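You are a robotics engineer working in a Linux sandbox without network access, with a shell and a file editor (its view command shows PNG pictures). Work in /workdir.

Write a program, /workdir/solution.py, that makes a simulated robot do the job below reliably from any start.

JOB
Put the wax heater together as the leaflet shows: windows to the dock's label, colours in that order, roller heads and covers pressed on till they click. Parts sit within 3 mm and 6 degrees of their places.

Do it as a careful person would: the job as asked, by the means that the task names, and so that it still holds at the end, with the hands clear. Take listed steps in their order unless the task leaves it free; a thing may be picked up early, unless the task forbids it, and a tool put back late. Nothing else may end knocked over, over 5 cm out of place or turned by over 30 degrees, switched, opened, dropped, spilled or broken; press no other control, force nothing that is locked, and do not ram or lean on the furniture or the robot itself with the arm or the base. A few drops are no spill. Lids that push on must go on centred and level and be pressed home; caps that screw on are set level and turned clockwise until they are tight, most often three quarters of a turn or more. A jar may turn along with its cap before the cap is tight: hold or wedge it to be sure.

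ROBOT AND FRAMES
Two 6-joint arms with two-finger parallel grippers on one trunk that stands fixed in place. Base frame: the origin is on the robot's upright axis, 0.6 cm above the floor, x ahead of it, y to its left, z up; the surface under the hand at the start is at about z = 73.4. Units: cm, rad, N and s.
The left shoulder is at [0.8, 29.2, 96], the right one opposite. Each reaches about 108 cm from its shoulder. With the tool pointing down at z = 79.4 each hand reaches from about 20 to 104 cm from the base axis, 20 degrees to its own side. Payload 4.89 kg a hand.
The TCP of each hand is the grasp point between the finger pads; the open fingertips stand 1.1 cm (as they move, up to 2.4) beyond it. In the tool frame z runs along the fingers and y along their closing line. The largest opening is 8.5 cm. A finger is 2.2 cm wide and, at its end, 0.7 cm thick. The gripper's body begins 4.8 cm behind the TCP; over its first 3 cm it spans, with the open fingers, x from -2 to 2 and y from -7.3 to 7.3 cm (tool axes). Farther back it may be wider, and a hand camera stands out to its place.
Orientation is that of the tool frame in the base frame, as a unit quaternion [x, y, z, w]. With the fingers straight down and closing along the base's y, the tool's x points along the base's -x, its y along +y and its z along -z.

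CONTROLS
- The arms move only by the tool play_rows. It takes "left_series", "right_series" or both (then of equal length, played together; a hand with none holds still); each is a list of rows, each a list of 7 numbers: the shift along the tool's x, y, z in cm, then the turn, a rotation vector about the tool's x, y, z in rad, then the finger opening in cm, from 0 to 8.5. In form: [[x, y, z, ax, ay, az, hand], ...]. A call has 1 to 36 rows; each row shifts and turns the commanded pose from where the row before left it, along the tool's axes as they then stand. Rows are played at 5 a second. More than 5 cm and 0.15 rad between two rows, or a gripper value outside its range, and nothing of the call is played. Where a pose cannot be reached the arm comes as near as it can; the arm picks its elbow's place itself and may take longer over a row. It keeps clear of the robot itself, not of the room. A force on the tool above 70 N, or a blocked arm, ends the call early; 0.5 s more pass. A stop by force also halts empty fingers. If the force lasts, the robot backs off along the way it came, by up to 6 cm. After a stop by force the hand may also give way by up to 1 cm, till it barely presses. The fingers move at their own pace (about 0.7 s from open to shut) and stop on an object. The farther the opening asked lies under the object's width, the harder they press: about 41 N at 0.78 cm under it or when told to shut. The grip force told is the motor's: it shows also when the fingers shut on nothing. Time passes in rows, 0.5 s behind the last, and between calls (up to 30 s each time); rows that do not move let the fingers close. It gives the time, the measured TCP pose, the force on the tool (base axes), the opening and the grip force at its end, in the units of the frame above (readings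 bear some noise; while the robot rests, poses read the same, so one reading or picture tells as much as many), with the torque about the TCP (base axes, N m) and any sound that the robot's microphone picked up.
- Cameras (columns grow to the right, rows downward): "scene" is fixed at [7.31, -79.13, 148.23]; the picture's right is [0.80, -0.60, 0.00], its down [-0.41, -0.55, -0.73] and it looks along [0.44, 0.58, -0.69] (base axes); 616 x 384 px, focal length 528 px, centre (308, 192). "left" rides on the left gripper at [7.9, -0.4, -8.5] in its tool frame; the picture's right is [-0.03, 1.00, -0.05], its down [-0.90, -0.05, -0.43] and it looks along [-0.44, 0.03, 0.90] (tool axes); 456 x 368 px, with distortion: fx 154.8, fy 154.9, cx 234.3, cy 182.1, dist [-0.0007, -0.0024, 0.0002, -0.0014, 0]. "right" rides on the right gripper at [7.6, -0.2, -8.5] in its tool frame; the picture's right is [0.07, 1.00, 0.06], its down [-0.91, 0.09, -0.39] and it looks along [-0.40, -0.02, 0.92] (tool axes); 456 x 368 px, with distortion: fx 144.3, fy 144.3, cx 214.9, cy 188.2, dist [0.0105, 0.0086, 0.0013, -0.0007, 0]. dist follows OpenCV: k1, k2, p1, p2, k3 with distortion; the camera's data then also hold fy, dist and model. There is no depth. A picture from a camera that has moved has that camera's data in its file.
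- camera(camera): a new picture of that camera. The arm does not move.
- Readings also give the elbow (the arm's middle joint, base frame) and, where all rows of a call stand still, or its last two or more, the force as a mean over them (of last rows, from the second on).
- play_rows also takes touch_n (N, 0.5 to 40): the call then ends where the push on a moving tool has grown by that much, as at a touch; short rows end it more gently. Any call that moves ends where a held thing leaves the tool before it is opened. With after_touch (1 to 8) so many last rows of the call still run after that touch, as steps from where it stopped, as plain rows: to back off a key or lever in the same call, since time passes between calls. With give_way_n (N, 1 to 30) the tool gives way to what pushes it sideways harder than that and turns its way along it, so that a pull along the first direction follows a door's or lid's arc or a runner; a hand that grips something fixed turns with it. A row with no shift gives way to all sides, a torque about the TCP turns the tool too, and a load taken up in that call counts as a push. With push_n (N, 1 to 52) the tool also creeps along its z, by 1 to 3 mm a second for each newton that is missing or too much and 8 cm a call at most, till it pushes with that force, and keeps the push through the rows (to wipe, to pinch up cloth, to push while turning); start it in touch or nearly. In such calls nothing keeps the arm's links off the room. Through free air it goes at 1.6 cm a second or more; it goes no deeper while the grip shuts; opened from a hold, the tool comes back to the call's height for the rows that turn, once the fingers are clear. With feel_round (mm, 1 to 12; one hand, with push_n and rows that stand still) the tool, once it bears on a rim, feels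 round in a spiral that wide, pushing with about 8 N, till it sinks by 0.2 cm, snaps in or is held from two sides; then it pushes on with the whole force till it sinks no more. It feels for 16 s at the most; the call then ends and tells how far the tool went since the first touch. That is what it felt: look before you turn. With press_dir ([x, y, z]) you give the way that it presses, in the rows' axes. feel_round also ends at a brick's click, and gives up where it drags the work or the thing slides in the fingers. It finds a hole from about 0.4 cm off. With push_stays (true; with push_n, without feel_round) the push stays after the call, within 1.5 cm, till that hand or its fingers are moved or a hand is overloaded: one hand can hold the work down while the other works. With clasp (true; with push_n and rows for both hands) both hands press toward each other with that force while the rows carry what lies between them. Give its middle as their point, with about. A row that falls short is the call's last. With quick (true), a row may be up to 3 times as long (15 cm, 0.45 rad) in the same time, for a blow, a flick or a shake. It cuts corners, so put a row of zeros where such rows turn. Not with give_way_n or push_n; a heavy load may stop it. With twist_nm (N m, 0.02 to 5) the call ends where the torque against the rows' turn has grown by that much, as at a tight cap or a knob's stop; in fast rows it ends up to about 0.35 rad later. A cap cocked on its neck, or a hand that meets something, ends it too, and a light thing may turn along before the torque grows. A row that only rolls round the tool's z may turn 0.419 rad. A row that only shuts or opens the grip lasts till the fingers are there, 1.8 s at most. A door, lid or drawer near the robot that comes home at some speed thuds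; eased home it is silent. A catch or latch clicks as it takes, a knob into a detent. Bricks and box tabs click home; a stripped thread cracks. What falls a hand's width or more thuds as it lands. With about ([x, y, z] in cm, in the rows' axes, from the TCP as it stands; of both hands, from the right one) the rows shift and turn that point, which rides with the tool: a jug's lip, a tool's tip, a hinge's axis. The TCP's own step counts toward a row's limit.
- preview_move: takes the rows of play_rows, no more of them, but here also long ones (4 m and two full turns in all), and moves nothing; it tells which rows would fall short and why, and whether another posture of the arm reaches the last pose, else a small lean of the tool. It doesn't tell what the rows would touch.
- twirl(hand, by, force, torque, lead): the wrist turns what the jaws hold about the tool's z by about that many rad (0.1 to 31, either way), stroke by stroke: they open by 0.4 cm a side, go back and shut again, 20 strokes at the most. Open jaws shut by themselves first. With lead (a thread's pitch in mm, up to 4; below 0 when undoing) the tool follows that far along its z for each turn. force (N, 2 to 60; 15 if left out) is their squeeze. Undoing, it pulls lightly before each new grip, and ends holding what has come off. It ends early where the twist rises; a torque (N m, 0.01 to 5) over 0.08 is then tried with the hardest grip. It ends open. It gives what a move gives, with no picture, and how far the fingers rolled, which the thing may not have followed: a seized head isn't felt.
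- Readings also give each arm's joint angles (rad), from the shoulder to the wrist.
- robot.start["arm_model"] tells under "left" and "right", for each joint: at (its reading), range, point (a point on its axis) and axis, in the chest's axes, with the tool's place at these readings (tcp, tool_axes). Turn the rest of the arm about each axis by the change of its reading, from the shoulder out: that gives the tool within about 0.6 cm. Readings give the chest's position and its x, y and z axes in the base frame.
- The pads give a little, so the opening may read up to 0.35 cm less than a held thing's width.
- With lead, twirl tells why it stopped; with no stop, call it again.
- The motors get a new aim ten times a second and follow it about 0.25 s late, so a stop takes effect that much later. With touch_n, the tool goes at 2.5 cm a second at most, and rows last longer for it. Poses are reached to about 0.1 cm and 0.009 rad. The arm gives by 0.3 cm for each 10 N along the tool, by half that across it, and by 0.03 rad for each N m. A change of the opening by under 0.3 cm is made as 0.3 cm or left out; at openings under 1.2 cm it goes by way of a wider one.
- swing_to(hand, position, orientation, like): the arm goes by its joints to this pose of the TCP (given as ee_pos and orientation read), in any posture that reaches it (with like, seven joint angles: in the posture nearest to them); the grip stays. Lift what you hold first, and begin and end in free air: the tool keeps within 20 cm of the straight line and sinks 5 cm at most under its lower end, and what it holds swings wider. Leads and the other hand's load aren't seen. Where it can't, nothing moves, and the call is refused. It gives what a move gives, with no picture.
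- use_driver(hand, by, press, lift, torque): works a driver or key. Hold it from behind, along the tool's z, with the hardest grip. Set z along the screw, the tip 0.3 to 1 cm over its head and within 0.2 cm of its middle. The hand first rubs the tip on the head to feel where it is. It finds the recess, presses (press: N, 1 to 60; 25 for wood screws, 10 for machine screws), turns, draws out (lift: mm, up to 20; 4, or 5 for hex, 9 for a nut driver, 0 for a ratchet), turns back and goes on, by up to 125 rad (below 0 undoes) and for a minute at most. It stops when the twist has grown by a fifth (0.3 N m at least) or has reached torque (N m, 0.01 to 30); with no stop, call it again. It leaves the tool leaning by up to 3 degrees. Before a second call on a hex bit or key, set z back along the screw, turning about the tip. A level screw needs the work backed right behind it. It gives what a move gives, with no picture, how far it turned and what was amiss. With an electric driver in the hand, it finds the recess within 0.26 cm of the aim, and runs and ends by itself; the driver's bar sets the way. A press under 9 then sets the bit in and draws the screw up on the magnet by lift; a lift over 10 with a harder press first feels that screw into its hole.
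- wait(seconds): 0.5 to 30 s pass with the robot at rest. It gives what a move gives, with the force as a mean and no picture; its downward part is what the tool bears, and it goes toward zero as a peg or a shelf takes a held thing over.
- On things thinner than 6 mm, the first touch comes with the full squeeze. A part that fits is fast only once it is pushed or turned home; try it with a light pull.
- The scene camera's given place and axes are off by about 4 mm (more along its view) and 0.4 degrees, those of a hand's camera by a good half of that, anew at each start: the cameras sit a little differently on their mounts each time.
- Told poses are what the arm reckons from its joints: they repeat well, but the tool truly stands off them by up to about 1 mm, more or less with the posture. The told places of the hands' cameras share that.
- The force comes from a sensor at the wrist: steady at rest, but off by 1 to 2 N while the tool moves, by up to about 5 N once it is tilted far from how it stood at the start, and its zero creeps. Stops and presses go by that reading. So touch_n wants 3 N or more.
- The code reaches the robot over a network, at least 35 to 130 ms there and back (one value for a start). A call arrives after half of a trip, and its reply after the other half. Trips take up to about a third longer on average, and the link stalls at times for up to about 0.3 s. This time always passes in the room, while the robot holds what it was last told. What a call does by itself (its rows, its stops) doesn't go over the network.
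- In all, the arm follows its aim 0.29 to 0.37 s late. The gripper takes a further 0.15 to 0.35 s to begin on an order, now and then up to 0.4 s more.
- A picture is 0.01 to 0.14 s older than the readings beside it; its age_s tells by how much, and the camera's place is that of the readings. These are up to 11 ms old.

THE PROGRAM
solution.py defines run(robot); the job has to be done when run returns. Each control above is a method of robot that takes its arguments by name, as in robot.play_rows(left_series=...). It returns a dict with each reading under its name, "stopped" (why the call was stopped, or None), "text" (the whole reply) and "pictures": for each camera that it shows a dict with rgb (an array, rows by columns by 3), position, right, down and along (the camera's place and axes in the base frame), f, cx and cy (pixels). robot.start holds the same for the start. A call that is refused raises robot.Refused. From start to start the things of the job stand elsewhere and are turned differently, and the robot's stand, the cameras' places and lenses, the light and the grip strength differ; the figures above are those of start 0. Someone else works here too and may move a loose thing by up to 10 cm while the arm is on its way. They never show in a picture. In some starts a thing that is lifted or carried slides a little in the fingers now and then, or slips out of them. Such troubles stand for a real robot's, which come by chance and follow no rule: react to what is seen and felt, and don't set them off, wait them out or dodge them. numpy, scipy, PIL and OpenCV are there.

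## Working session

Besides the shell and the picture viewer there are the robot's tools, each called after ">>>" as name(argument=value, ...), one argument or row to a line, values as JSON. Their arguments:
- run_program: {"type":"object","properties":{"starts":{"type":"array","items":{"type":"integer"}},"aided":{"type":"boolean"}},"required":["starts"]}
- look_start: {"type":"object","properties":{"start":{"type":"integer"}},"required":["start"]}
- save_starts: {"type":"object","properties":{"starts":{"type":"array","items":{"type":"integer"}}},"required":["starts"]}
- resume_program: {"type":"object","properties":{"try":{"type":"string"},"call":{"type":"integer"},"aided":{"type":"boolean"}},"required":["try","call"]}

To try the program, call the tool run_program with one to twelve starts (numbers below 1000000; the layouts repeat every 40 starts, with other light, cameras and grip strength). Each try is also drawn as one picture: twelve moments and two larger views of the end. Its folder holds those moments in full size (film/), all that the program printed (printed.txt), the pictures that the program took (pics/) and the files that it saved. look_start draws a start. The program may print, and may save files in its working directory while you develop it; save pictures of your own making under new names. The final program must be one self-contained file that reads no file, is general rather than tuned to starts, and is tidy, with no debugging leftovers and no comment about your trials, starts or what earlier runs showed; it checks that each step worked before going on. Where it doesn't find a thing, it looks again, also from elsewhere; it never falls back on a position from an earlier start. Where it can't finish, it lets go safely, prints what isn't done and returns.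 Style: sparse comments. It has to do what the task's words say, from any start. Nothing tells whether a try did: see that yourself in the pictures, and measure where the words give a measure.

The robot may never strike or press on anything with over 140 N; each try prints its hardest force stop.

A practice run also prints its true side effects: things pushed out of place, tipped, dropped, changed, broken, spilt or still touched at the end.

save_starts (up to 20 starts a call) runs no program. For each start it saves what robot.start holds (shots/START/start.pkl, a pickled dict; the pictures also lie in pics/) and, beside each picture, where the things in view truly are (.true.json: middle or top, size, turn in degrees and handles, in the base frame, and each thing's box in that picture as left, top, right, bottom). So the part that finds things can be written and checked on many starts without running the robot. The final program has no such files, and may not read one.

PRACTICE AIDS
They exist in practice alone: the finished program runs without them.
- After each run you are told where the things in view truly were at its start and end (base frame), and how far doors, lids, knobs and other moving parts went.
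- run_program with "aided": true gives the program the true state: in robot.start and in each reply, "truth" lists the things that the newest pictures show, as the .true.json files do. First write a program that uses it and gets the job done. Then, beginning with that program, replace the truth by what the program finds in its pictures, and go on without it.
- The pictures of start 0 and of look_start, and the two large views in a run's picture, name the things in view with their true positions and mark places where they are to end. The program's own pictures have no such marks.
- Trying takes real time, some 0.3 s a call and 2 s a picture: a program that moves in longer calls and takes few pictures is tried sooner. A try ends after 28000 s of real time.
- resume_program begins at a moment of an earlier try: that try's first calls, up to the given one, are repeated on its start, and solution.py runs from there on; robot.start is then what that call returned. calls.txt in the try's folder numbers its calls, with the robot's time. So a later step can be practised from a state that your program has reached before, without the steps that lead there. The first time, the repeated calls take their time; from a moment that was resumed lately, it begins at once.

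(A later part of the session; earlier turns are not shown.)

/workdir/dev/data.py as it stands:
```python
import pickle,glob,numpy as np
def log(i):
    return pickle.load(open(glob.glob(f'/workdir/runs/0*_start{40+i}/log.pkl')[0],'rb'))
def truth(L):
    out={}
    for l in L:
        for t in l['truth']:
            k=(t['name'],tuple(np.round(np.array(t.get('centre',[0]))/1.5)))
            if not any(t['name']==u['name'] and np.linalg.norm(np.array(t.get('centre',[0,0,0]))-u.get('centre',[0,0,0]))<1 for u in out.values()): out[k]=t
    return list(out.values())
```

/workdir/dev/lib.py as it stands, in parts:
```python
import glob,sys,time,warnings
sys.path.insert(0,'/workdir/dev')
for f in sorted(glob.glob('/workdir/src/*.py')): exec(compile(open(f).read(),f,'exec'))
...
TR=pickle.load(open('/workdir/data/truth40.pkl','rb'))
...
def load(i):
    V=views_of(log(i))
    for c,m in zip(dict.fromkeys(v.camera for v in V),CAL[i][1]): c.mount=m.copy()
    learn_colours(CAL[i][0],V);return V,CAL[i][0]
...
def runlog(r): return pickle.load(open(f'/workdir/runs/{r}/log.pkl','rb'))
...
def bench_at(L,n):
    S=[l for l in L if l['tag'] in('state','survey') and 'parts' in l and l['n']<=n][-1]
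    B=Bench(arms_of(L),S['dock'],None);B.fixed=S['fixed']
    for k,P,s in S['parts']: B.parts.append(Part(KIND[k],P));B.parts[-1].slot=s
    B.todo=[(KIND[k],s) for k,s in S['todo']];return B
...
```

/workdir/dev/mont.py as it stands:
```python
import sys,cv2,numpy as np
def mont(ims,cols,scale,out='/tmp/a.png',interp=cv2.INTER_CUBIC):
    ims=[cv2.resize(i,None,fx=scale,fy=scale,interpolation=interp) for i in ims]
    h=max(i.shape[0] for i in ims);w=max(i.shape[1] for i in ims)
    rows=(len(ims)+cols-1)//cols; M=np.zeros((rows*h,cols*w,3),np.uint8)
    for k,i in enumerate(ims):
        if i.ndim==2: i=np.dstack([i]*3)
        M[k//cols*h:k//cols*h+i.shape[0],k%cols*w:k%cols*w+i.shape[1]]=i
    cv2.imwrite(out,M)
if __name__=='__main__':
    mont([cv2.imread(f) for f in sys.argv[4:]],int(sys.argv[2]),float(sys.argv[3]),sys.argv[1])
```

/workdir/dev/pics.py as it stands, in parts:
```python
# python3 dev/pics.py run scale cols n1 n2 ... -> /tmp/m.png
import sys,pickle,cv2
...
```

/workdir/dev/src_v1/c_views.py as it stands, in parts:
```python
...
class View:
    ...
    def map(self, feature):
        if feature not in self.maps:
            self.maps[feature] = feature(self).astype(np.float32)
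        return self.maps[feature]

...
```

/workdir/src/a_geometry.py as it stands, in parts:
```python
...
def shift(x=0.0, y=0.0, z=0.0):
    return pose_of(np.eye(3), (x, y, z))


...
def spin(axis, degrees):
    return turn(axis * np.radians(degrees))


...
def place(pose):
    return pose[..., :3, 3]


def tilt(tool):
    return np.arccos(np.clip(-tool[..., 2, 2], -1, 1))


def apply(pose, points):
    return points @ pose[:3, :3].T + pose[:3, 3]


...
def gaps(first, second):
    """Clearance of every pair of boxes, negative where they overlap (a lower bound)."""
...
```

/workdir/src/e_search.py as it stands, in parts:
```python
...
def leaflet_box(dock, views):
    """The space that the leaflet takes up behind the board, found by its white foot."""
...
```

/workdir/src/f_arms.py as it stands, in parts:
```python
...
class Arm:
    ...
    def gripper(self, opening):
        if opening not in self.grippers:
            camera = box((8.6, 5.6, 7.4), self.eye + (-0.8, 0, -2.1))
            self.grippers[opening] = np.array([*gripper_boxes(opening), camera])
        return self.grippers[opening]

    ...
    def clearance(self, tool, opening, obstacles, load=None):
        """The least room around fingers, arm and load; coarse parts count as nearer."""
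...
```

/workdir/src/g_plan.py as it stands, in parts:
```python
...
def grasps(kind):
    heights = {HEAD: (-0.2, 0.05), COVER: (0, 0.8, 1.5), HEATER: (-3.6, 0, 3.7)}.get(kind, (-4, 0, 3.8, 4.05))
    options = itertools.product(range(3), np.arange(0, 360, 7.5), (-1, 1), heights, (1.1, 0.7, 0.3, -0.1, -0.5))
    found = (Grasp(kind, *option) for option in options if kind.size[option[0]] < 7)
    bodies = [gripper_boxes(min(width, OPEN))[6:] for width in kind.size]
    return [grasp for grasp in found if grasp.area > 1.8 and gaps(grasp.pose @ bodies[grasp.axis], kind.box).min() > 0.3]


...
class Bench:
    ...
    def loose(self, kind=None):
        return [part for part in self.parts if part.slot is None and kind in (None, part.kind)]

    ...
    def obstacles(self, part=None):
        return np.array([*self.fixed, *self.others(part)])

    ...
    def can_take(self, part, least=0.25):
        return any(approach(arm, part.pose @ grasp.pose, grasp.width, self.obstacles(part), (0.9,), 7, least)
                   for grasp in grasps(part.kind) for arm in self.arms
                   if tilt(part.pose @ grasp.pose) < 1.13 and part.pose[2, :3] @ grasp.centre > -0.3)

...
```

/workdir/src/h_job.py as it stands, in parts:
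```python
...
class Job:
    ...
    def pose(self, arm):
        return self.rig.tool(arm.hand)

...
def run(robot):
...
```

```bash
cd /workdir && python3 - <<'E'
import pickle
s=pickle.load(open('shots/0/start.pkl','rb'))
for h in('left','right'):
    m=s['arm_model'][h]
    print(m['range'])
import sys
sys.path.insert(0,'dev')
from lib import *
J={'left':[],'right':[]}
for r in sorted(glob.glob('runs/01[67]*')):
    for l in runlog(r[5:]):
        if l['tag']=='rows':
            for h in J: J[h].append(l['state'][h+'_joint angles'])
            t=[x for x in l['state']['text'].splitlines() if not x.startswith(('left_','right_','chest','clock','stopped','heard'))]
            t=[x for x in t if 'push' not in x and 'mean' not in x]
            if t and not(r.endswith('20') and l['n']>230): print(r,l['n'],t[0][:230])
for h in J: print(np.min(J[h],0),np.max(J[h],0))
E
```

```text
[[-2.96706, 2.96706], [-1.65806, 1.95477], [0.0, 0.0], [0.03491, 2.86234], [-1.15192, 4.76475], [-2.96706, 2.96706], [-3.05433, 3.05433]]
[[-2.96706, 2.96706], [-1.65806, 1.95477], [0.0, 0.0], [0.03491, 2.86234], [-1.15192, 4.76475], [-2.96706, 2.96706], [-3.05433, 3.05433]]
runs/016_start15 3 left joints allow a turn about the tool's z of: [2.618, -3.316]
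runs/016_start15 4 right joints allow a turn about the tool's z of: [3.316, -2.618]
runs/016_start15 5 left joints allow a turn about the tool's z of: [3.142, -2.793]
runs/016_start15 7 left joints allow a turn about the tool's z of: [2.618, -3.316]
runs/016_start15 8 right joints allow a turn about the tool's z of: [2.793, -3.142]
runs/016_start15 10 right joints allow a turn about the tool's z of: [3.316, -2.618]
runs/016_start15 11 left joints allow a turn about the tool's z of: [2.793, -3.142]
runs/016_start15 13 left joints allow a turn about the tool's z of: [2.793, -3.142]
runs/016_start15 15 left joints allow a turn about the tool's z of: [3.142, -2.793]
runs/016_start15 17 left joints allow a turn about the tool's z of: [3.316, -2.618]
runs/016_start15 19 left joints allow a turn about the tool's z of: [3.665, -2.269]
runs/016_start15 21 left joints allow a turn about the tool's z of: [3.491, -2.618]
runs/016_start15 23 left joints allow a turn about the tool's z of: [3.665, -2.269]
runs/016_start15 25 left joints allow a turn about the tool's z of: [2.443, -3.665]
runs/016_start15 27 left joints allow a turn about the tool's z of: [4.887, -1.047]
runs/016_start15 29 left joints allow a turn about the tool's z of: [2.618, -3.316]
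runs/016_start15 30 right joints allow a turn about the tool's z of: [3.491, -2.443]
runs/016_start15 32 right joints allow a turn about the tool's z of: [3.316, -2.618]
runs/016_start15 34 right joints allow a turn about the tool's z of: [2.967, -2.967]
runs/016_start15 36 right joints allow a turn about the tool's z of: [3.142, -2.967]
runs/016_start15 38 right joints allow a turn about the tool's z of: [2.618, -3.316]
runs/016_start15 40 right joints allow a turn about the tool's z of: [2.793, -3.142]
runs/016_start15 42 right joints allow a turn about the tool's z of: [2.618, -3.491]
runs/016_start15 44 right joints allow a turn about the tool's z of: [3.84, -2.094]
runs/016_start15 46 right joints allow a turn about the tool's z of: [1.396, -4.538]
runs/016_start15 48 right joints allow a turn about the tool's z of: [1.047, -4.887]
runs/016_start15 50 right joints allow a turn about the tool's z of: [1.396, -4.538]
runs/016_start15 52 right joints allow a turn about the tool's z of: [3.491, -2.443]
runs/016_start15 54 right joints allow a turn about the tool's z of: [4.887, -1.047]
runs/016_start15 56 right joints allow a turn about the tool's z of: [4.538, -1.396]
runs/016_start15 58 right joints allow a turn about the tool's z of: [4.538, -1.396]
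runs/016_start15 59 right joints allow a turn about the tool's z of: [4.538, -1.396]
runs/016_start15 61 right joints allow a turn about the tool's z of: [4.189, -1.745]
runs/016_start15 62 right joints allow a turn about the tool's z of: [4.189, -1.745]
runs/016_start15 63 right joints allow a turn about the tool's z of: [4.189, -1.745]
runs/016_start15 64 right joints allow a turn about the tool's z of: [3.491, -2.443]
runs/016_start15 66 right joints allow a turn about the tool's z of: [3.316, -2.618]
runs/016_start15 68 right joints allow a turn about the tool's z of: [3.142, -2.967]
runs/016_start15 70 right joints allow a turn about the tool's z of: [3.142, -2.793]
runs/016_start15 72 right joints allow a turn about the tool's z of: [2.793, -3.142]
runs/016_start15 74 right joints allow a turn about the tool's z of: [2.793, -3.142]
runs/016_start15 76 right joints allow a turn about the tool's z of: [3.316, -2.618]
runs/016_start15 77 left joints allow a turn about the tool's z of: [2.618, -3.316]
runs/016_start15 79 left joints allow a turn about the tool's z of: [2.793, -3.142]
runs/016_start15 81 left joints allow a turn about the tool's z of: [3.142, -2.793]
runs/016_start15 83 left joints allow a turn about the tool's z of: [3.142, -2.793]
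runs/016_start15 85 left joints allow a turn about the tool's z of: [3.491, -2.443]
runs/016_start15 87 left joints allow a turn about the tool's z of: [3.316, -2.618]
runs/016_start15 89 left joints allow a turn about the tool's z of: [1.396, -4.538]
runs/016_start15 91 left joints allow a turn about the tool's z of: [1.571, -4.363]
runs/016_start15 93 left joints allow a turn about the tool's z of: [3.142, -2.793]
runs/016_start15 95 left joints allow a turn about the tool's z of: [4.712, -1.222]
runs/016_start15 97 left joints allow a turn about the tool's z of: [4.538, -1.396]
runs/016_start15 99 left joints allow a turn about the tool's z of: [4.538, -1.396]
runs/016_start15 100 left joints allow a turn about the tool's z of: [4.538, -1.396]
runs/016_start15 102 left joints allow a turn about the tool's z of: [5.236, -0.698]
runs/016_start15 104 left joints allow a turn about the tool's z of: [5.236, -0.698]
runs/016_start15 105 left joints allow a turn about the tool's z of: [5.236, -0.698]
runs/016_start15 106 left joints allow a turn about the tool's z of: [5.236, -0.698]
runs/016_start15 107 left joints allow a turn about the tool's z of: [5.236, -0.698]
runs/016_start15 108 left joints allow a turn about the tool's z of: [5.236, -0.698]
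runs/016_start15 109 left joints allow a turn about the tool's z of: [5.236, -0.698]
runs/016_start15 110 left joints allow a turn about the tool's z of: [5.236, -0.698]
runs/016_start15 111 left joints allow a turn about the tool's z of: [5.236, -0.698]
runs/016_start15 113 left joints allow a turn about the tool's z of: [5.585, -0.349]
runs/016_start15 115 left joints allow a turn about the tool's z of: [4.014, -1.92]
runs/016_start15 117 left joints allow a turn about the tool's z of: [4.189, -1.745]
runs/016_start15 119 left joints allow a turn about the tool's z of: [5.585, -0.524]
runs/016_start15 121 left joints allow a turn about the tool's z of: [2.618, -3.316]
runs/016_start15 122 right joints allow a turn about the tool's z of: [4.363, -1.571]
runs/016_start15 124 right joints allow a turn about the tool's z of: [4.363, -1.571]
runs/016_start15 125 right joints allow a turn about the tool's z of: [4.363, -1.571]
runs/016_start15 127 right joints allow a turn about the tool's z of: [4.014, -1.92]
runs/016_start15 129 right joints allow a turn about the tool's z of: [4.014, -1.92]
runs/016_start15 130 right joints allow a turn about the tool's z of: [4.014, -1.92]
runs/016_start15 131 right joints allow a turn about the tool's z of: [4.014, -1.92]
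runs/016_start15 132 right joints allow a turn about the tool's z of: [4.014, -1.92]
runs/016_start15 133 right joints allow a turn about the tool's z of: [4.014, -1.92]
runs/016_start15 134 right joints allow a turn about the tool's z of: [4.014, -1.92]
runs/016_start15 135 right joints allow a turn about the tool's z of: [4.014, -1.92]
runs/016_start15 136 right joints allow a turn about the tool's z of: [4.014, -1.92]
runs/016_start15 138 right joints allow a turn about the tool's z of: [5.585, -0.349]
runs/016_start15 140 right joints allow a turn about the tool's z of: [3.316, -2.618]
runs/016_start15 141 right joints allow a turn about the tool's z of: [3.316, -2.618]
runs/016_start15 142 right joints allow a turn about the tool's z of: [3.316, -2.618]
runs/016_start15 143 left joints allow a turn about the tool's z of: [1.571, -4.363]
runs/016_start15 145 left joints allow a turn about the tool's z of: [3.316, -2.793]
runs/016_start15 147 left joints allow a turn about the tool's z of: [4.712, -1.222]
runs/016_start15 149 left joints allow a turn about the tool's z of: [2.618, -3.316]
runs/016_start15 150 left joints allow a turn about the tool's z of: [2.618, -3.316]
runs/016_start15 151 right joints allow a turn about the tool's z of: [5.061, -0.873]
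runs/016_start15 152 right joints allow a turn about the tool's z of: [5.061, -0.873]
runs/016_start15 154 right joints allow a turn about the tool's z of: [5.061, -0.873]
runs/016_start15 155 right joints allow a turn about the tool's z of: [5.061, -0.873]
runs/016_start15 157 right joints allow a turn about the tool's z of: [4.363, -1.745]
runs/016_start15 159 right joints allow a turn about the tool's z of: [4.363, -1.745]
runs/016_start15 160 right joints allow a turn about the tool's z of: [4.363, -1.745]
runs/016_start15 161 right joints allow a turn about the tool's z of: [4.363, -1.745]
runs/016_start15 162 right joints allow a turn about the tool's z of: [4.363, -1.745]
runs/016_start15 163 right joints allow a turn about the tool's z of: [4.363, -1.745]
runs/016_start15 164 right joints allow a turn about the tool's z of: [4.363, -1.745]
runs/016_start15 165 right joints allow a turn about the tool's z of: [4.363, -1.745]
runs/016_start15 166 right joints allow a turn about the tool's z of: [4.363, -1.745]
runs/016_start15 168 right joints allow a turn about the tool's z of: [1.222, -4.887]
runs/016_start15 169 right joints allow a turn about the tool's z of: [1.222, -4.887]
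runs/016_start15 170 right joints allow a turn about the tool's z of: [1.222, -4.887]
runs/016_start15 171 right joints allow a turn about the tool's z of: [1.222, -4.887]
runs/016_start15 172 right joints allow a turn about the tool's z of: [1.222, -4.887]
runs/016_start15 173 right joints allow a turn about the tool's z of: [1.222, -4.887]
runs/016_start15 174 right joints allow a turn about the tool's z of: [1.222, -4.887]
runs/016_start15 175 right joints allow a turn about the tool's z of: [1.222, -4.887]
runs/016_start15 176 right joints allow a turn about the tool's z of: [1.222, -4.887]
runs/016_start15 177 right joints allow a turn about the tool's z of: [3.491, -2.618]
runs/016_start15 179 right joints allow a turn about the tool's z of: [3.316, -2.793]
runs/016_start15 181 right joints allow a turn about the tool's z of: [2.967, -2.967]
runs/016_start15 183 right joints allow a turn about the tool's z of: [2.967, -2.967]
runs/016_start15 185 right joints allow a turn about the tool's z of: [2.618, -3.316]
runs/016_start15 187 right joints allow a turn about the tool's z of: [2.793, -3.316]
runs/016_start15 189 right joints allow a turn about the tool's z of: [3.316, -2.618]
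runs/016_start15 190 left joints allow a turn about the tool's z of: [2.793, -3.142]
runs/016_start15 192 left joints allow a turn about the tool's z of: [2.967, -3.142]
runs/016_start15 194 left joints allow a turn about the tool's z of: [3.316, -2.793]
runs/016_start15 196 left joints allow a turn about the tool's z of: [3.491, -2.618]
runs/016_start15 198 left joints allow a turn about the tool's z of: [3.665, -2.269]
runs/016_start15 200 left joints allow a turn about the tool's z of: [3.491, -2.443]
runs/016_start15 202 left joints allow a turn about the tool's z of: [0.698, -5.236]
runs/016_start15 204 left joints allow a turn about the tool's z of: [1.92, -4.014]
runs/016_start15 206 left joints allow a turn about the tool's z of: [3.84, -2.094]
runs/016_start15 208 left joints allow a turn about the tool's z of: [0.873, -5.061]
runs/016_start15 210 left joints allow a turn about the tool's z of: [2.618, -3.316]
runs/016_start15 211 left joints allow a turn about the tool's z of: [2.618, -3.316]
runs/016_start15 212 right joints allow a turn about the tool's z of: [4.887, -1.047]
runs/016_start15 213 right joints allow a turn about the tool's z of: [4.887, -1.047]
runs/016_start15 215 right joints allow a turn about the tool's z of: [5.061, -0.873]
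runs/016_start15 217 right joints allow a turn about the tool's z of: [1.571, -4.363]
runs/016_start15 219 right joints allow a turn about the tool's z of: [2.618, -3.491]
runs/016_start15 221 right joints allow a turn about the tool's z of: [3.316, -2.618]
runs/016_start15 222 left joints allow a turn about the tool's z of: [1.571, -4.538]
runs/016_start15 223 left joints allow a turn about the tool's z of: [1.571, -4.538]
runs/016_start15 225 left joints allow a turn about the tool's z of: [1.571, -4.538]
runs/016_start15 226 left joints allow a turn about the tool's z of: [1.571, -4.538]
runs/016_start15 228 left joints allow a turn about the tool's z of: [0.524, -5.411]
runs/016_start15 230 left joints allow a turn about the tool's z of: [0.524, -5.411]
runs/016_start15 231 left joints allow a turn about the tool's z of: [0.524, -5.411]
runs/016_start15 232 left joints allow a turn about the tool's z of: [0.524, -5.411]
runs/016_start15 234 left joints allow a turn about the tool's z of: [0.698, -5.411]
runs/016_start15 236 left joints allow a turn about the tool's z of: [2.094, -3.84]
runs/016_start15 238 left joints allow a turn about the tool's z of: [4.538, -1.396]
runs/016_start15 240 left joints allow a turn about the tool's z of: [5.934, 0.0]
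runs/016_start15 242 left joints allow a turn about the tool's z of: [5.934, 0.0]
runs/016_start15 243 left joints allow a turn about the tool's z of: [5.934, 0.0]
runs/016_start15 244 left joints allow a turn about the tool's z of: [2.793, -3.142]
runs/016_start15 246 left joints allow a turn about the tool's z of: [2.793, -3.142]
runs/016_start15 248 left joints allow a turn about the tool's z of: [3.142, -2.793]
runs/016_start15 250 left joints allow a turn about the tool's z of: [3.316, -2.618]
runs/016_start15 252 left joints allow a turn about the tool's z of: [3.665, -2.269]
runs/016_start15 254 left joints allow a turn about the tool's z of: [3.491, -2.618]
runs/016_start15 256 left joints allow a turn about the tool's z of: [2.618, -3.316]
runs/016_start15 257 right joints allow a turn about the tool's z of: [3.491, -2.443]
runs/016_start15 259 right joints allow a turn about the tool's z of: [3.316, -2.618]
runs/016_start15 261 right joints allow a turn about the tool's z of: [2.967, -2.967]
runs/016_start15 263 right joints allow a turn about the tool's z of: [2.967, -2.967]
runs/016_start15 265 right joints allow a turn about the tool's z of: [2.618, -3.316]
runs/016_start15 267 right joints allow a turn about the tool's z of: [2.793, -3.142]
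runs/016_start15 269 right joints allow a turn about the tool's z of: [2.793, -3.142]
runs/016_start15 271 right joints allow a turn about the tool's z of: [3.491, -2.618]
runs/016_start15 273 right joints allow a turn about the tool's z of: [4.887, -1.222]
runs/016_start15 275 right joints allow a turn about the tool's z of: [5.934, -0.175]
runs/016_start15 277 right joints allow a turn about the tool's z of: [5.585, -0.349]
runs/016_start15 279 right joints allow a turn about the tool's z of: [3.491, -2.443]
runs/016_start15 281 right joints allow a turn about the tool's z of: [5.061, -1.047]
runs/016_start15 283 right joints allow a turn about the tool's z of: [5.411, -0.698]
runs/016_start15 285 right joints allow a turn about the tool's z of: [3.142, -2.967]
runs/016_start15 287 right joints allow a turn about the tool's z of: [3.142, -2.967]
< truncated lines 177-5266 >
... z of: [2.967, -2.967]
runs/017_start9 368 right joints allow a turn about the tool's z of: [4.538, -1.396]
runs/017_start9 370 right joints allow a turn about the tool's z of: [5.585, -0.524]
runs/017_start9 372 right joints allow a turn about the tool's z of: [5.585, -0.524]
runs/017_start9 373 right joints allow a turn about the tool's z of: [5.585, -0.524]
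runs/017_start9 375 right joints allow a turn about the tool's z of: [3.84, -2.094]
runs/017_start9 377 right joints allow a turn about the tool's z of: [3.84, -2.094]
runs/017_start9 378 right joints allow a turn about the tool's z of: [3.84, -2.094]
runs/017_start9 379 right joints allow a turn about the tool's z of: [3.84, -2.094]
runs/017_start9 380 right joints allow a turn about the tool's z of: [3.84, -2.094]
runs/017_start9 381 right joints allow a turn about the tool's z of: [3.84, -2.094]
runs/017_start9 382 right joints allow a turn about the tool's z of: [3.84, -2.094]
runs/017_start9 383 right joints allow a turn about the tool's z of: [3.84, -2.094]
runs/017_start9 384 right joints allow a turn about the tool's z of: [3.84, -2.094]
runs/017_start9 386 right joints allow a turn about the tool's z of: [5.236, -0.698]
runs/017_start9 388 right joints allow a turn about the tool's z of: [5.76, -0.175]
runs/017_start9 390 right joints allow a turn about the tool's z of: [2.443, -3.665]
runs/017_start9 392 right joints allow a turn about the tool's z of: [4.538, -1.396]
runs/017_start9 394 right joints allow a turn about the tool's z of: [5.934, 0.0]
runs/017_start9 396 right joints allow a turn about the tool's z of: [2.269, -3.665]
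runs/017_start9 398 right joints allow a turn about the tool's z of: [3.491, -2.443]
runs/017_start9 400 right joints allow a turn about the tool's z of: [4.363, -1.571]
runs/017_start9 402 right joints allow a turn about the tool's z of: [4.189, -1.745]
runs/017_start9 404 right joints allow a turn about the tool's z of: [4.189, -1.745]
runs/017_start9 405 right joints allow a turn about the tool's z of: [4.189, -1.745]
runs/017_start9 407 right joints allow a turn about the tool's z of: [3.316, -2.618]
runs/017_start9 409 right joints allow a turn about the tool's z of: [3.316, -2.618]
runs/017_start9 410 right joints allow a turn about the tool's z of: [3.316, -2.618]
runs/017_start9 411 right joints allow a turn about the tool's z of: [3.316, -2.618]
runs/017_start9 413 right joints allow a turn about the tool's z of: [5.236, -0.698]
runs/017_start9 415 right joints allow a turn about the tool's z of: [5.76, -0.175]
runs/017_start9 417 right joints allow a turn about the tool's z of: [2.443, -3.665]
runs/017_start9 419 right joints allow a turn about the tool's z of: [3.665, -2.269]
runs/017_start9 421 right joints allow a turn about the tool's z of: [2.443, -3.665]
runs/017_start9 423 right joints allow a turn about the tool's z of: [2.967, -2.967]
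runs/017_start9 425 right joints allow a turn about the tool's z of: [4.887, -1.047]
runs/017_start9 427 right joints allow a turn about the tool's z of: [5.411, -0.524]
runs/017_start9 429 right joints allow a turn about the tool's z of: [3.316, -2.618]
runs/017_start9 430 left joints allow a turn about the tool's z of: [5.76, -0.175]
runs/017_start9 432 left joints allow a turn about the tool's z of: [5.76, -0.175]
runs/017_start9 433 left joints allow a turn about the tool's z of: [5.76, -0.175]
runs/017_start9 435 left joints allow a turn about the tool's z of: [5.585, -0.349]
runs/017_start9 437 left joints allow a turn about the tool's z of: [5.585, -0.349]
runs/017_start9 438 left joints allow a turn about the tool's z of: [5.585, -0.349]
runs/017_start9 439 left joints allow a turn about the tool's z of: [5.585, -0.349]
runs/017_start9 441 left joints allow a turn about the tool's z of: [5.411, -0.698]
runs/017_start9 443 left joints allow a turn about the tool's z of: [1.745, -4.189]
runs/017_start9 445 left joints allow a turn about the tool's z of: [2.793, -3.142]
runs/017_start9 447 left joints allow a turn about the tool's z of: [4.363, -1.571]
runs/017_start9 449 left joints allow a turn about the tool's z of: [2.094, -3.84]
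runs/017_start9 451 left joints allow a turn about the tool's z of: [2.793, -3.142]
runs/017_start9 453 left joints allow a turn about the tool's z of: [2.618, -3.316]
runs/017_start9 454 right joints allow a turn about the tool's z of: [2.793, -3.142]
runs/017_start9 456 right joints allow a turn about the tool's z of: [5.061, -0.873]
runs/017_start9 458 right joints allow a turn about the tool's z of: [3.316, -2.618]
runs/017_start9 459 left joints allow a turn about the tool's z of: [5.411, -0.524]
runs/017_start9 461 left joints allow a turn about the tool's z of: [5.411, -0.524]
runs/017_start9 462 left joints allow a turn about the tool's z of: [5.411, -0.524]
runs/017_start9 464 left joints allow a turn about the tool's z of: [4.538, -1.396]
runs/017_start9 465 left joints allow a turn about the tool's z of: [4.538, -1.396]
runs/017_start9 466 left joints allow a turn about the tool's z of: [3.84, -2.094]
runs/017_start9 467 left joints allow a turn about the tool's z of: [3.84, -2.094]
runs/017_start9 468 left joints allow a turn about the tool's z of: [3.84, -2.094]
runs/017_start9 469 left joints allow a turn about the tool's z of: [3.84, -2.094]
runs/017_start9 470 left joints allow a turn about the tool's z of: [3.84, -2.094]
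runs/017_start9 471 left joints allow a turn about the tool's z of: [3.84, -2.094]
runs/017_start9 472 left joints allow a turn about the tool's z of: [3.84, -2.094]
runs/017_start9 473 left joints allow a turn about the tool's z of: [3.84, -2.094]
runs/017_start9 474 left joints allow a turn about the tool's z of: [3.84, -2.094]
runs/017_start9 475 left joints allow a turn about the tool's z of: [3.84, -2.094]
runs/017_start9 476 left joints allow a turn about the tool's z of: [3.84, -2.094]
runs/017_start9 477 left joints allow a turn about the tool's z of: [3.84, -2.094]
runs/017_start9 478 left joints allow a turn about the tool's z of: [3.84, -2.094]
runs/017_start9 479 left joints allow a turn about the tool's z of: [3.84, -2.094]
runs/017_start9 480 left joints allow a turn about the tool's z of: [3.84, -2.094]
runs/017_start9 481 left joints allow a turn about the tool's z of: [3.84, -2.094]
runs/017_start9 482 left joints allow a turn about the tool's z of: [3.84, -2.094]
runs/017_start9 483 left joints allow a turn about the tool's z of: [3.84, -2.094]
runs/017_start9 484 left joints allow a turn about the tool's z of: [3.84, -2.094]
runs/017_start9 485 left joints allow a turn about the tool's z of: [3.84, -2.094]
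runs/017_start9 486 left joints allow a turn about the tool's z of: [3.84, -2.094]
runs/017_start9 487 left joints allow a turn about the tool's z of: [3.84, -2.094]
runs/017_start9 488 left joints allow a turn about the tool's z of: [3.84, -2.094]
runs/017_start9 489 left joints allow a turn about the tool's z of: [3.84, -2.094]
runs/017_start9 490 left joints allow a turn about the tool's z of: [3.84, -2.094]
runs/017_start9 491 left joints allow a turn about the tool's z of: [3.84, -2.094]
runs/017_start9 492 left joints allow a turn about the tool's z of: [3.84, -2.094]
runs/017_start9 494 left joints allow a turn about the tool's z of: [3.84, -2.094]
runs/017_start9 495 left joints allow a turn about the tool's z of: [3.84, -2.094]
runs/017_start9 496 left joints allow a turn about the tool's z of: [3.84, -2.094]
runs/017_start9 498 left joints allow a turn about the tool's z of: [2.793, -3.316]
runs/017_start9 500 left joints allow a turn about the tool's z of: [2.793, -3.142]
runs/017_start9 502 left joints allow a turn about the tool's z of: [3.142, -2.793]
runs/017_start9 504 left joints allow a turn about the tool's z of: [3.142, -2.793]
runs/017_start9 506 left joints allow a turn about the tool's z of: [3.665, -2.443]
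runs/017_start9 508 left joints allow a turn about the tool's z of: [3.316, -2.618]
runs/017_start9 510 left joints allow a turn about the tool's z of: [2.618, -3.316]
runs/017_start9 511 left joints allow a turn about the tool's z of: [2.618, -3.316]
runs/017_start9 512 right joints allow a turn about the tool's z of: [3.316, -2.618]
runs/017_start9 514 right joints allow a turn about the tool's z of: [3.142, -2.793]
runs/017_start9 516 right joints allow a turn about the tool's z of: [2.793, -3.142]
runs/017_start9 518 right joints allow a turn about the tool's z of: [2.793, -3.142]
runs/017_start9 520 right joints allow a turn about the tool's z of: [2.269, -3.665]
runs/017_start9 522 right joints allow a turn about the tool's z of: [2.618, -3.316]
runs/017_start9 524 right joints allow a turn about the tool's z of: [0.698, -5.236]
runs/017_start9 526 right joints allow a turn about the tool's z of: [1.571, -4.538]
runs/017_start9 528 right joints allow a turn about the tool's z of: [4.014, -2.094]
runs/017_start9 530 right joints allow a turn about the tool's z of: [5.236, -0.698]
runs/017_start9 532 right joints allow a turn about the tool's z of: [3.84, -2.094]
runs/017_start9 534 right joints allow a turn about the tool's z of: [5.061, -0.873]
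runs/017_start9 536 right joints allow a turn about the tool's z of: [5.585, -0.349]
runs/017_start9 538 right joints allow a turn about the tool's z of: [5.76, -0.175]
runs/017_start9 540 right joints allow a turn about the tool's z of: [2.618, -3.316]
runs/017_start9 542 right joints allow a turn about the tool's z of: [2.618, -3.316]
runs/017_start9 543 right joints allow a turn about the tool's z of: [2.618, -3.316]
runs/017_start9 545 right joints allow a turn about the tool's z of: [1.92, -4.014]
runs/017_start9 546 right joints allow a turn about the tool's z of: [1.92, -4.014]
runs/017_start9 547 right joints allow a turn about the tool's z of: [3.491, -2.618]
runs/017_start9 548 right joints allow a turn about the tool's z of: [3.491, -2.618]
runs/017_start9 550 right joints allow a turn about the tool's z of: [3.491, -2.618]
runs/017_start9 551 right joints allow a turn about the tool's z of: [3.491, -2.618]
runs/017_start9 552 right joints allow a turn about the tool's z of: [3.491, -2.618]
runs/017_start9 554 right joints allow a turn about the tool's z of: [3.491, -2.618]
runs/017_start9 556 right joints allow a turn about the tool's z of: [3.316, -2.793]
runs/017_start9 558 right joints allow a turn about the tool's z of: [2.967, -2.967]
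runs/017_start9 560 right joints allow a turn about the tool's z of: [2.793, -3.142]
runs/017_start9 562 right joints allow a turn about the tool's z of: [2.443, -3.491]
runs/017_start9 564 right joints allow a turn about the tool's z of: [2.618, -3.316]
runs/017_start9 566 right joints allow a turn about the tool's z of: [3.316, -2.618]
runs/017_start9 567 left joints allow a turn about the tool's z of: [2.618, -3.316]
runs/017_start9 569 left joints allow a turn about the tool's z of: [2.793, -3.142]
runs/017_start9 571 left joints allow a turn about the tool's z of: [3.142, -2.967]
runs/017_start9 573 left joints allow a turn about the tool's z of: [3.142, -2.793]
runs/017_start9 575 left joints allow a turn about the tool's z of: [3.491, -2.443]
runs/017_start9 577 left joints allow a turn about the tool's z of: [3.316, -2.618]
runs/017_start9 579 left joints allow a turn about the tool's z of: [2.618, -3.316]
runs/017_start9 580 left joints allow a turn about the tool's z of: [2.618, -3.316]
runs/017_start9 581 right joints allow a turn about the tool's z of: [5.236, -0.698]
runs/017_start9 583 right joints allow a turn about the tool's z of: [5.76, -0.175]
runs/017_start9 585 right joints allow a turn about the tool's z of: [2.443, -3.665]
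runs/017_start9 587 right joints allow a turn about the tool's z of: [4.014, -1.92]
runs/017_start9 589 right joints allow a turn about the tool's z of: [4.712, -1.222]
runs/017_start9 591 right joints allow a turn about the tool's z of: [5.76, -0.175]
runs/017_start9 593 right joints allow a turn about the tool's z of: [3.316, -2.618]
runs/017_start9 594 left joints allow a turn about the tool's z of: [3.84, -2.094]
runs/017_start9 595 left joints allow a turn about the tool's z of: [3.84, -2.094]
runs/017_start9 597 left joints allow a turn about the tool's z of: [5.585, -0.349]
runs/017_start9 599 left joints allow a turn about the tool's z of: [2.618, -3.316]
runs/017_start9 600 left joints allow a turn about the tool's z of: [2.618, -3.316]
runs/017_start9 601 right joints allow a turn about the tool's z of: [3.491, -2.443]
runs/017_start9 603 right joints allow a turn about the tool's z of: [3.491, -2.443]
runs/017_start9 604 right joints allow a turn about the tool's z of: [3.491, -2.443]
runs/017_start9 606 right joints allow a turn about the tool's z of: [1.92, -4.189]
runs/017_start9 608 right joints allow a turn about the tool's z of: [1.92, -4.189]
runs/017_start9 609 right joints allow a turn about the tool's z of: [1.92, -4.189]
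runs/017_start9 610 right joints allow a turn about the tool's z of: [1.92, -4.189]
runs/017_start9 612 right joints allow a turn about the tool's z of: [0.349, -5.76]
runs/017_start9 614 right joints allow a turn about the tool's z of: [0.175, -5.934]
runs/017_start9 616 right joints allow a turn about the tool's z of: [1.571, -4.538]
runs/017_start9 618 right joints allow a turn about the tool's z of: [4.014, -1.92]
runs/017_start9 620 right joints allow a turn about the tool's z of: [2.443, -3.491]
runs/017_start9 622 right joints allow a turn about the tool's z of: [4.712, -1.222]
runs/017_start9 624 right joints allow a turn about the tool's z of: [4.712, -1.222]
runs/017_start9 626 right joints allow a turn about the tool's z of: [5.76, -0.175]
runs/017_start9 628 right joints allow a turn about the tool's z of: [1.92, -4.189]
runs/017_start9 629 right joints allow a turn about the tool's z of: [1.92, -4.189]
runs/017_start9 631 right joints allow a turn about the tool's z of: [1.92, -4.189]
runs/017_start9 632 right joints allow a turn about the tool's z of: [1.92, -4.189]
runs/017_start9 634 right joints allow a turn about the tool's z of: [3.84, -2.094]
runs/017_start9 635 right joints allow a turn about the tool's z of: [3.84, -2.094]
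runs/017_start9 636 right joints allow a turn about the tool's z of: [3.491, -2.618]
runs/017_start9 637 right joints allow a turn about the tool's z of: [3.491, -2.618]
runs/017_start9 639 right joints allow a turn about the tool's z of: [3.491, -2.618]
runs/017_start9 640 right joints allow a turn about the tool's z of: [3.491, -2.618]
runs/017_start9 641 right joints allow a turn about the tool's z of: [3.491, -2.618]
runs/017_start9 643 right joints allow a turn about the tool's z of: [3.316, -2.618]
[-1.33 -0.61  0.    0.45  0.81  0.52 -2.94] [1.09 1.22 0.   2.69 4.12 2.37 2.94]
[-1.01 -0.58  0.    0.44  0.57  0.67 -2.94] [1.1  1.21 0.   2.7  4.29 2.33 2.94]
```

```bash
cd /workdir && cat > dev/msgs.py <<'E'
import sys,glob,pickle
for r in sorted(glob.glob('/workdir/runs/'+sys.argv[1])):
    k=0
    for l in pickle.load(open(r+'/log.pkl','rb')):
        if l['tag']=='rows':
            t=[x for x in l['state']['text'].splitlines() if not x.startswith(('left_','right_','chest','clock','stopped','heard')) and not any(w in x for w in('push','mean','joints allow'))]
            if t and k<2: k+=1;print(r[14:],l['n'],' '.join(t)[:330])
E
python3 dev/msgs.py '01[67]*' | head -8
```

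```text
017_start20 227 left hand out of reach, approached as far as the arm can: row 10 (row 10: the arm would meet the robot's body; short by 0.6 cm and 0.105 rad)
017_start20 236 left hand out of reach, approached as far as the arm can: row 10 (row 10: the arm would meet the robot's body; short by 0.6 cm and 0.105 rad)
```

```bash
cd /workdir && cat > dev/ends.py <<'E'
# python3 dev/ends.py run... -> /tmp/m.png : the last scene views
import sys,cv2
sys.path.insert(0,'/workdir/dev')
from mont import mont
ims=[]
for r in sys.argv[1:]:
    im=cv2.imread(f'/workdir/runs/{r}/film.png')[600:,:640].copy();cv2.putText(im,r,(3,14),0,.5,(0,255,255));ims.append(im)
mont(ims,2,1,'/tmp/m.png')
E
cat > dev/where.py <<'E'
# python3 dev/where.py run name [a b]: true poses of a kind of thing in the dock frame, when they change
import sys
sys.path.insert(0,'/workdir/dev')
from lib import *
L=runlog(sys.argv[1]);dock=[l for l in L if l['tag']=='dock'][0]['dock'];yaw=np.degrees(np.arctan2(dock[1,0],dock[0,0]))
a,b=map(int,sys.argv[3:5]) if len(sys.argv)>3 else (0,9999)
seen=[]
for l in L:
    if l['tag']=='pic' and a<=l['n']<=b:
        for t in l['truth']:
            if sys.argv[2] in t['name'] and 'centre' in t:
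                v=np.r_[apply(inv(dock),np.array(t['centre'])),(t['yaw']-yaw+180)%360-180,t.get('tilt',0)]
                if all(norm(v[:3]-u[:3])>.3 for u in seen): seen.append(v);print(l['n'],t['name'][:12],v.round(1))
E
python3 dev/ends.py 017_start4 017_start30 017_start7 017_start9; python3 dev/where.py 017_start4 cover 816 1100;  python3 dev/where.py 017_start30 cover 472 800; python3 dev/where.py 017_start7 head 577 900;  python3 dev/where.py 017_start9 yellow 280 900
```

```text
820 dust cover [   0.1    0.1   14.6 -180.     0. ]
820 dust cover [  -7.5    0.    14.6 -179.     0. ]
820 dust cover [ 7.4  8.   3.3 85.  79. ]
476 dust cover [ 24.9   2.8   3.8 -33.8  90. ]
476 dust cover [   0.1   -0.    14.5 -179.8    0. ]
476 dust cover [  -7.6   -0.1   14.5 -179.8    0. ]
553 dust cover [  25.5    8.9    1.6 -130.8   90. ]
596 dust cover [27.9 16.6  1.5 11.2 90. ]
581 roller head [  -0.    -0.    15.5 -179.8    1. ]
581 roller head [-22.5   3.3   1.2  65.2  90. ]
581 roller head [   7.4   16.3   -0.  -179.8   90. ]
581 pump head [77.8 10.9  5.7  0.2  0. ]
620 roller head [ -7.4  -0.1  18.3 179.2   1. ]
628 roller head [ -7.5   0.   15.5 179.2   1. ]
280 yellow wax c [33.8 -0.7  4.4 41.5  0. ]
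376 yellow wax c [-7.6 -0.1 19.5 -0.5  0. ]
385 yellow wax c [-7.7  0.1  9.2 -0.5  0. ]
```

View /tmp/m.png

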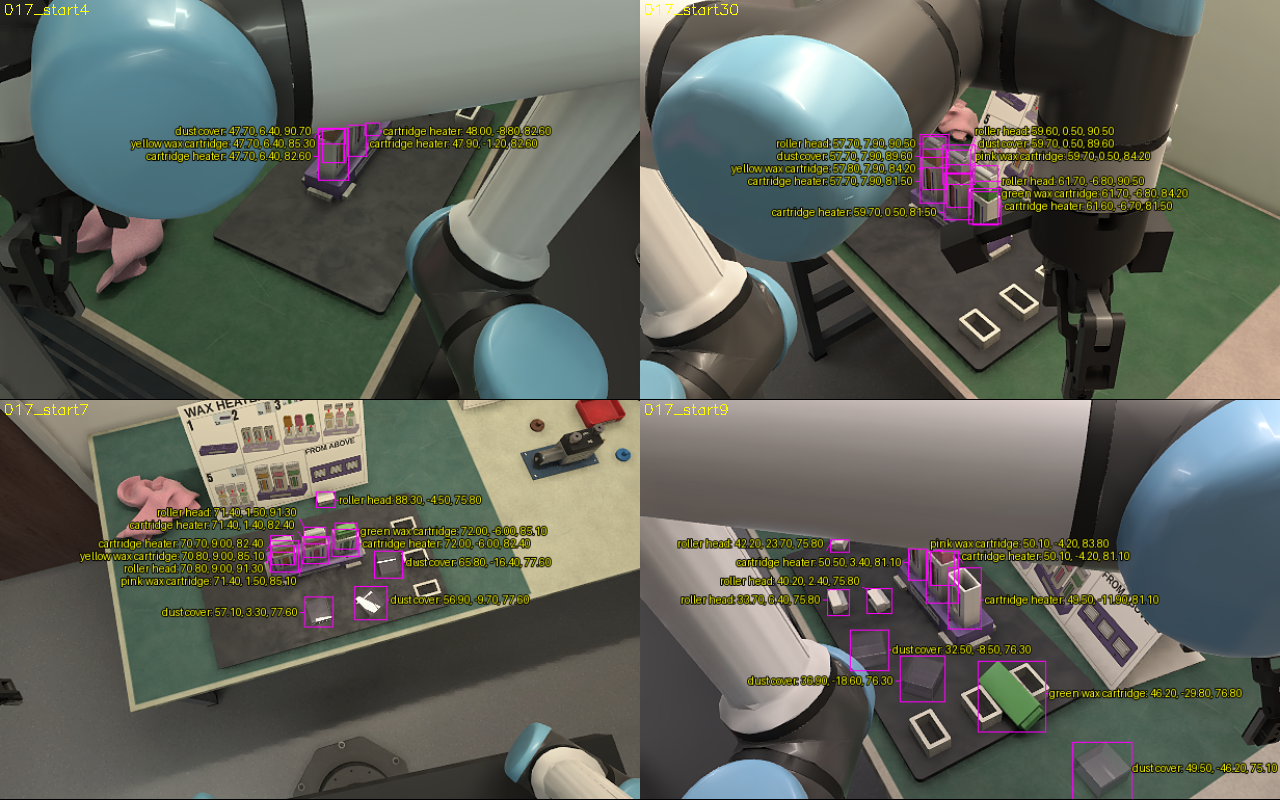

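```bash
cd /workdir && cat > /tmp/a.py <<'E'
import sys
sys.path.insert(0,'/workdir/dev')
from lib import *
L=runlog('017_start9');B=bench_at(L,401)
p=[p for p in B.loose() if 'green' in p.kind.name][0];P=inv(B.dock)@p.pose;print(P)
obs=B.obstacles(p);names=['table','board','dock','s','s','s']+['hold']*12+['leaf','towel','job']+[o.kind.name for o in B.parts if o is not p]
R=[]
for g in grasps(p.kind):
    T=p.pose@g.pose
    if tilt(T)<1.13:
        for a in B.arms:
            c=a.clearance(T,g.width+.9,obs)
            if np.isfinite(c):
                G=gaps(T@a.gripper(g.width+.9),obs);i,j=np.unravel_index(G.argmin(),G.shape)
                R.append((round(float(c),2),a.hand,g.axis,round(np.degrees(tilt(T))),round(g.area,1),round(float(p.pose[2,:3]@g.centre),2),int(i),names[j]))
for r in sorted(R,reverse=True)[:5]:print(r)
print(B.can_take(p),B.can_take(p,-.1))
# leaflet accuracy
E=[]
for i in range(0,40):
    V,D=load(i);t=[t for t in TR[i] if 'leaflet' in t['name'] or 'sheet' in t['name']]
    t=min(t,key=lambda t:norm(np.array(t['centre'])-place(D)))
    b=leaflet_box(D,V);F=shift(*t['centre'])@spin(Z,t['yaw']);b=inv(F)@b
    E.append([*place(b),np.degrees(np.arctan2(b[1,0],b[0,0])),norm(b[:3,0]),*apply(inv(D),np.array(t['centre']))])
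E=np.array(E);print(t['size'],np.percentile(E,[0,10,50,90,100],axis=0))
E
python3 /tmp/a.py; grep -E "inspect green|found green" runs/017_start9/notes.txt | tail -3; sed -n '/^def gaps/,$p' src/a_geometry.py
```

```text
[[-0.06 -0.03  1.   25.71]
 [ 1.    0.06  0.06 -2.11]
 [-0.06  1.    0.03  1.66]
 [ 0.    0.    0.    1.  ]]
(0.85, 'right', 0, 36, 2.2, 0.41, 1, 'board')
(0.85, 'right', 0, 36, 2.2, 0.41, 0, 'board')
(0.84, 'right', 0, 29, 2.2, 0.46, 1, 'hold')
(0.84, 'right', 0, 29, 2.2, 0.46, 0, 'hold')
(0.8, 'right', 0, 21, 2.2, 0.45, 1, 'hold')
True True
[42.0, 19.3, 26.5] [[-0.95  4.66  1.07 -1.72 24.   -2.11 25.12 11.98]
 [-0.53  4.89  1.14 -1.14 24.   -0.5  26.18 12.02]
 [-0.08  5.05  1.21  1.51 24.    5.31 27.84 12.09]
 [ 1.03  5.2   1.28  3.05 24.   11.09 29.32 12.16]
 [ 3.06  5.37  1.32  3.55 24.   12.86 30.25 12.23]]
578 found green cartridge 0.5 0.4 | true-est [-0.06  0.12  0.31] yaw 0.5 tilt 90/86
588 inspect green cartridge 4 0.65 4.29 | true-est [0.03 0.15 0.07] yaw 0.5 tilt 90/91
619 inspect green cartridge 4 0.62 2.12 | true-est [0.02 0.06 0.06] yaw 0.7 tilt 90/91
def gaps(first, second):
    """Clearance of every pair of boxes, negative where they overlap (a lower bound)."""
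    a, b = np.array(first, ndmin=3)[..., :, None, :3, :], np.array(second, ndmin=3)[..., None, :, :3, :]
    apart = a[..., 3] - b[..., 3]
    beyond = abs(apart) - abs(a[..., :3]).sum(-1) - abs(b[..., :3]).sum(-1)
    result = np.maximum(np.maximum(beyond[..., 0], beyond[..., 1]), beyond[..., 2])
    near = np.nonzero(result < 3.5)
    edges = np.concatenate([solid[near] for solid in np.broadcast_arrays(a[..., :3], b[..., :3])], 2)
    rows = edges.transpose(0, 2, 1)
    axes = unit(cross(rows[:, PAIRS[0]], rows[:, PAIRS[1]]) + 1e-6 * Z)
    result[near] = (abs(dot(axes, apart[near][:, None])) - abs(axes @ edges).sum(2)).max(1)
    return result


def hidden(eye, points, boxes):
    """Which points have one of the boxes between them and the eye."""
    result = np.zeros(points.shape[:-1], bool)
    for solid in boxes:
        back = inv(solid)
        start = apply(back, eye)
        ray = apply(back, points) - start + 1e-9
        one, two = (-1 - start) / ray, (1 - start) / ray
        enter, leave = np.minimum(one, two).max(-1), np.maximum(one, two).min(-1)
        result |= (enter < leave) & (enter < 1) & (leave > 0)
    return result


def fingertip(opening):
    """How far the fingertips stand beyond the TCP."""
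    return np.sqrt(5.75 ** 2 - (opening / 2 - 0.57) ** 2) - 3.3


def gripper_boxes(opening):
    """Pads, their backs, finger joints, links, body and collar in the tool frame."""
    half, tip = opening / 2, fingertip(opening)
    swing = 0.58 - np.arcsin((half - 0.55) / 5.75)
    knuckle = np.array([0, 3.06 + 3.17 * np.cos(swing), 3.17 * np.sin(swing) - 8.35])
    joint = np.array([0, half + 2.57, tip - 5.1])
    link = pose_of(np.column_stack([2 * X, 2.2 * Y, (joint - knuckle) / 2]),
                   (joint + knuckle) / 2 - 1.4 * Y)
    finger = [span((-1.1, 1.1), (half, half + 0.8), (tip - 3.75, tip)),
              span((-0.8, 0.8), (half, half + 1.3), (tip - 4.5, tip - 1.0)),
              span((-1.9, 1.9), (half, half + 3.1), (tip - 5.8, tip - 3.9)), link]
    mirror = np.diag([1, -1, 1, 1])
    return np.array([side @ piece for piece in finger for side in (np.eye(4), mirror)]
                    + [span((-2, 2), (-6.8, 6.8), (-9.5, -5.8)),
                       span((-2, 2), (-3, 3), (-7, -4.8)),
                       span((-3.9, 3.9), (-4.3, 4.3), (-30, -7.3))]
                    + [span((-x, x), (-y, y), (-16, -8.3)) for x, y in ((5.3, 2.6), (2.6, 5.3), (4.2, 4.2))])
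```

```bash
cd /workdir && sed -i '/^# leaflet accuracy/,$d' /tmp/a.py && sed -i "s/^p=\[p for p in B.loose() if 'green' in p.kind.name\]\[0\];/&p.pose=[l for l in L if l['tag']=='inspect' and l['n']<=401 and 'green' in l['a'][0]][-1]['pose'];/" /tmp/a.py && python3 /tmp/a.py; awk '$1>=385 && $1<=402' runs/017_start9/notes.txt | cut -c1-110; python3 dev/where.py 017_start9 green 333 700
```

```text
[[-0.05  0.05  1.   25.84]
 [ 0.89 -0.45  0.07 -2.22]
 [ 0.45  0.89 -0.02  2.11]
 [ 0.    0.    0.    1.  ]]
(0.64, 'left', 0, 27, 2.0, 0.42, 0, 'board')
(0.54, 'right', 0, 28, 2.1, 0.43, 1, 'board')
(0.54, 'right', 0, 28, 2.1, 0.43, 0, 'board')
(0.54, 'left', 0, 28, 2.1, 0.43, 1, 'board')
(0.54, 'left', 0, 28, 2.1, 0.43, 0, 'board')
False True
385 released yellow cartridge | true-est [ 0.12  0.08 -0.06] yaw -0.5 tilt 0/0
385 state 7
393 inspect green cartridge 4 0.62 3.25 | true-est [-0.    0.12  0.08] yaw 0.2 tilt 90/91
401 inspect cover 4 0.61 4.78 | true-est [ 0.03  0.08 -0.01] yaw 0.5 tilt 90/90
401 MOVE cover 0.25
338 green wax ca [25.7 -2.2  2.2 93.5 90. ]
```

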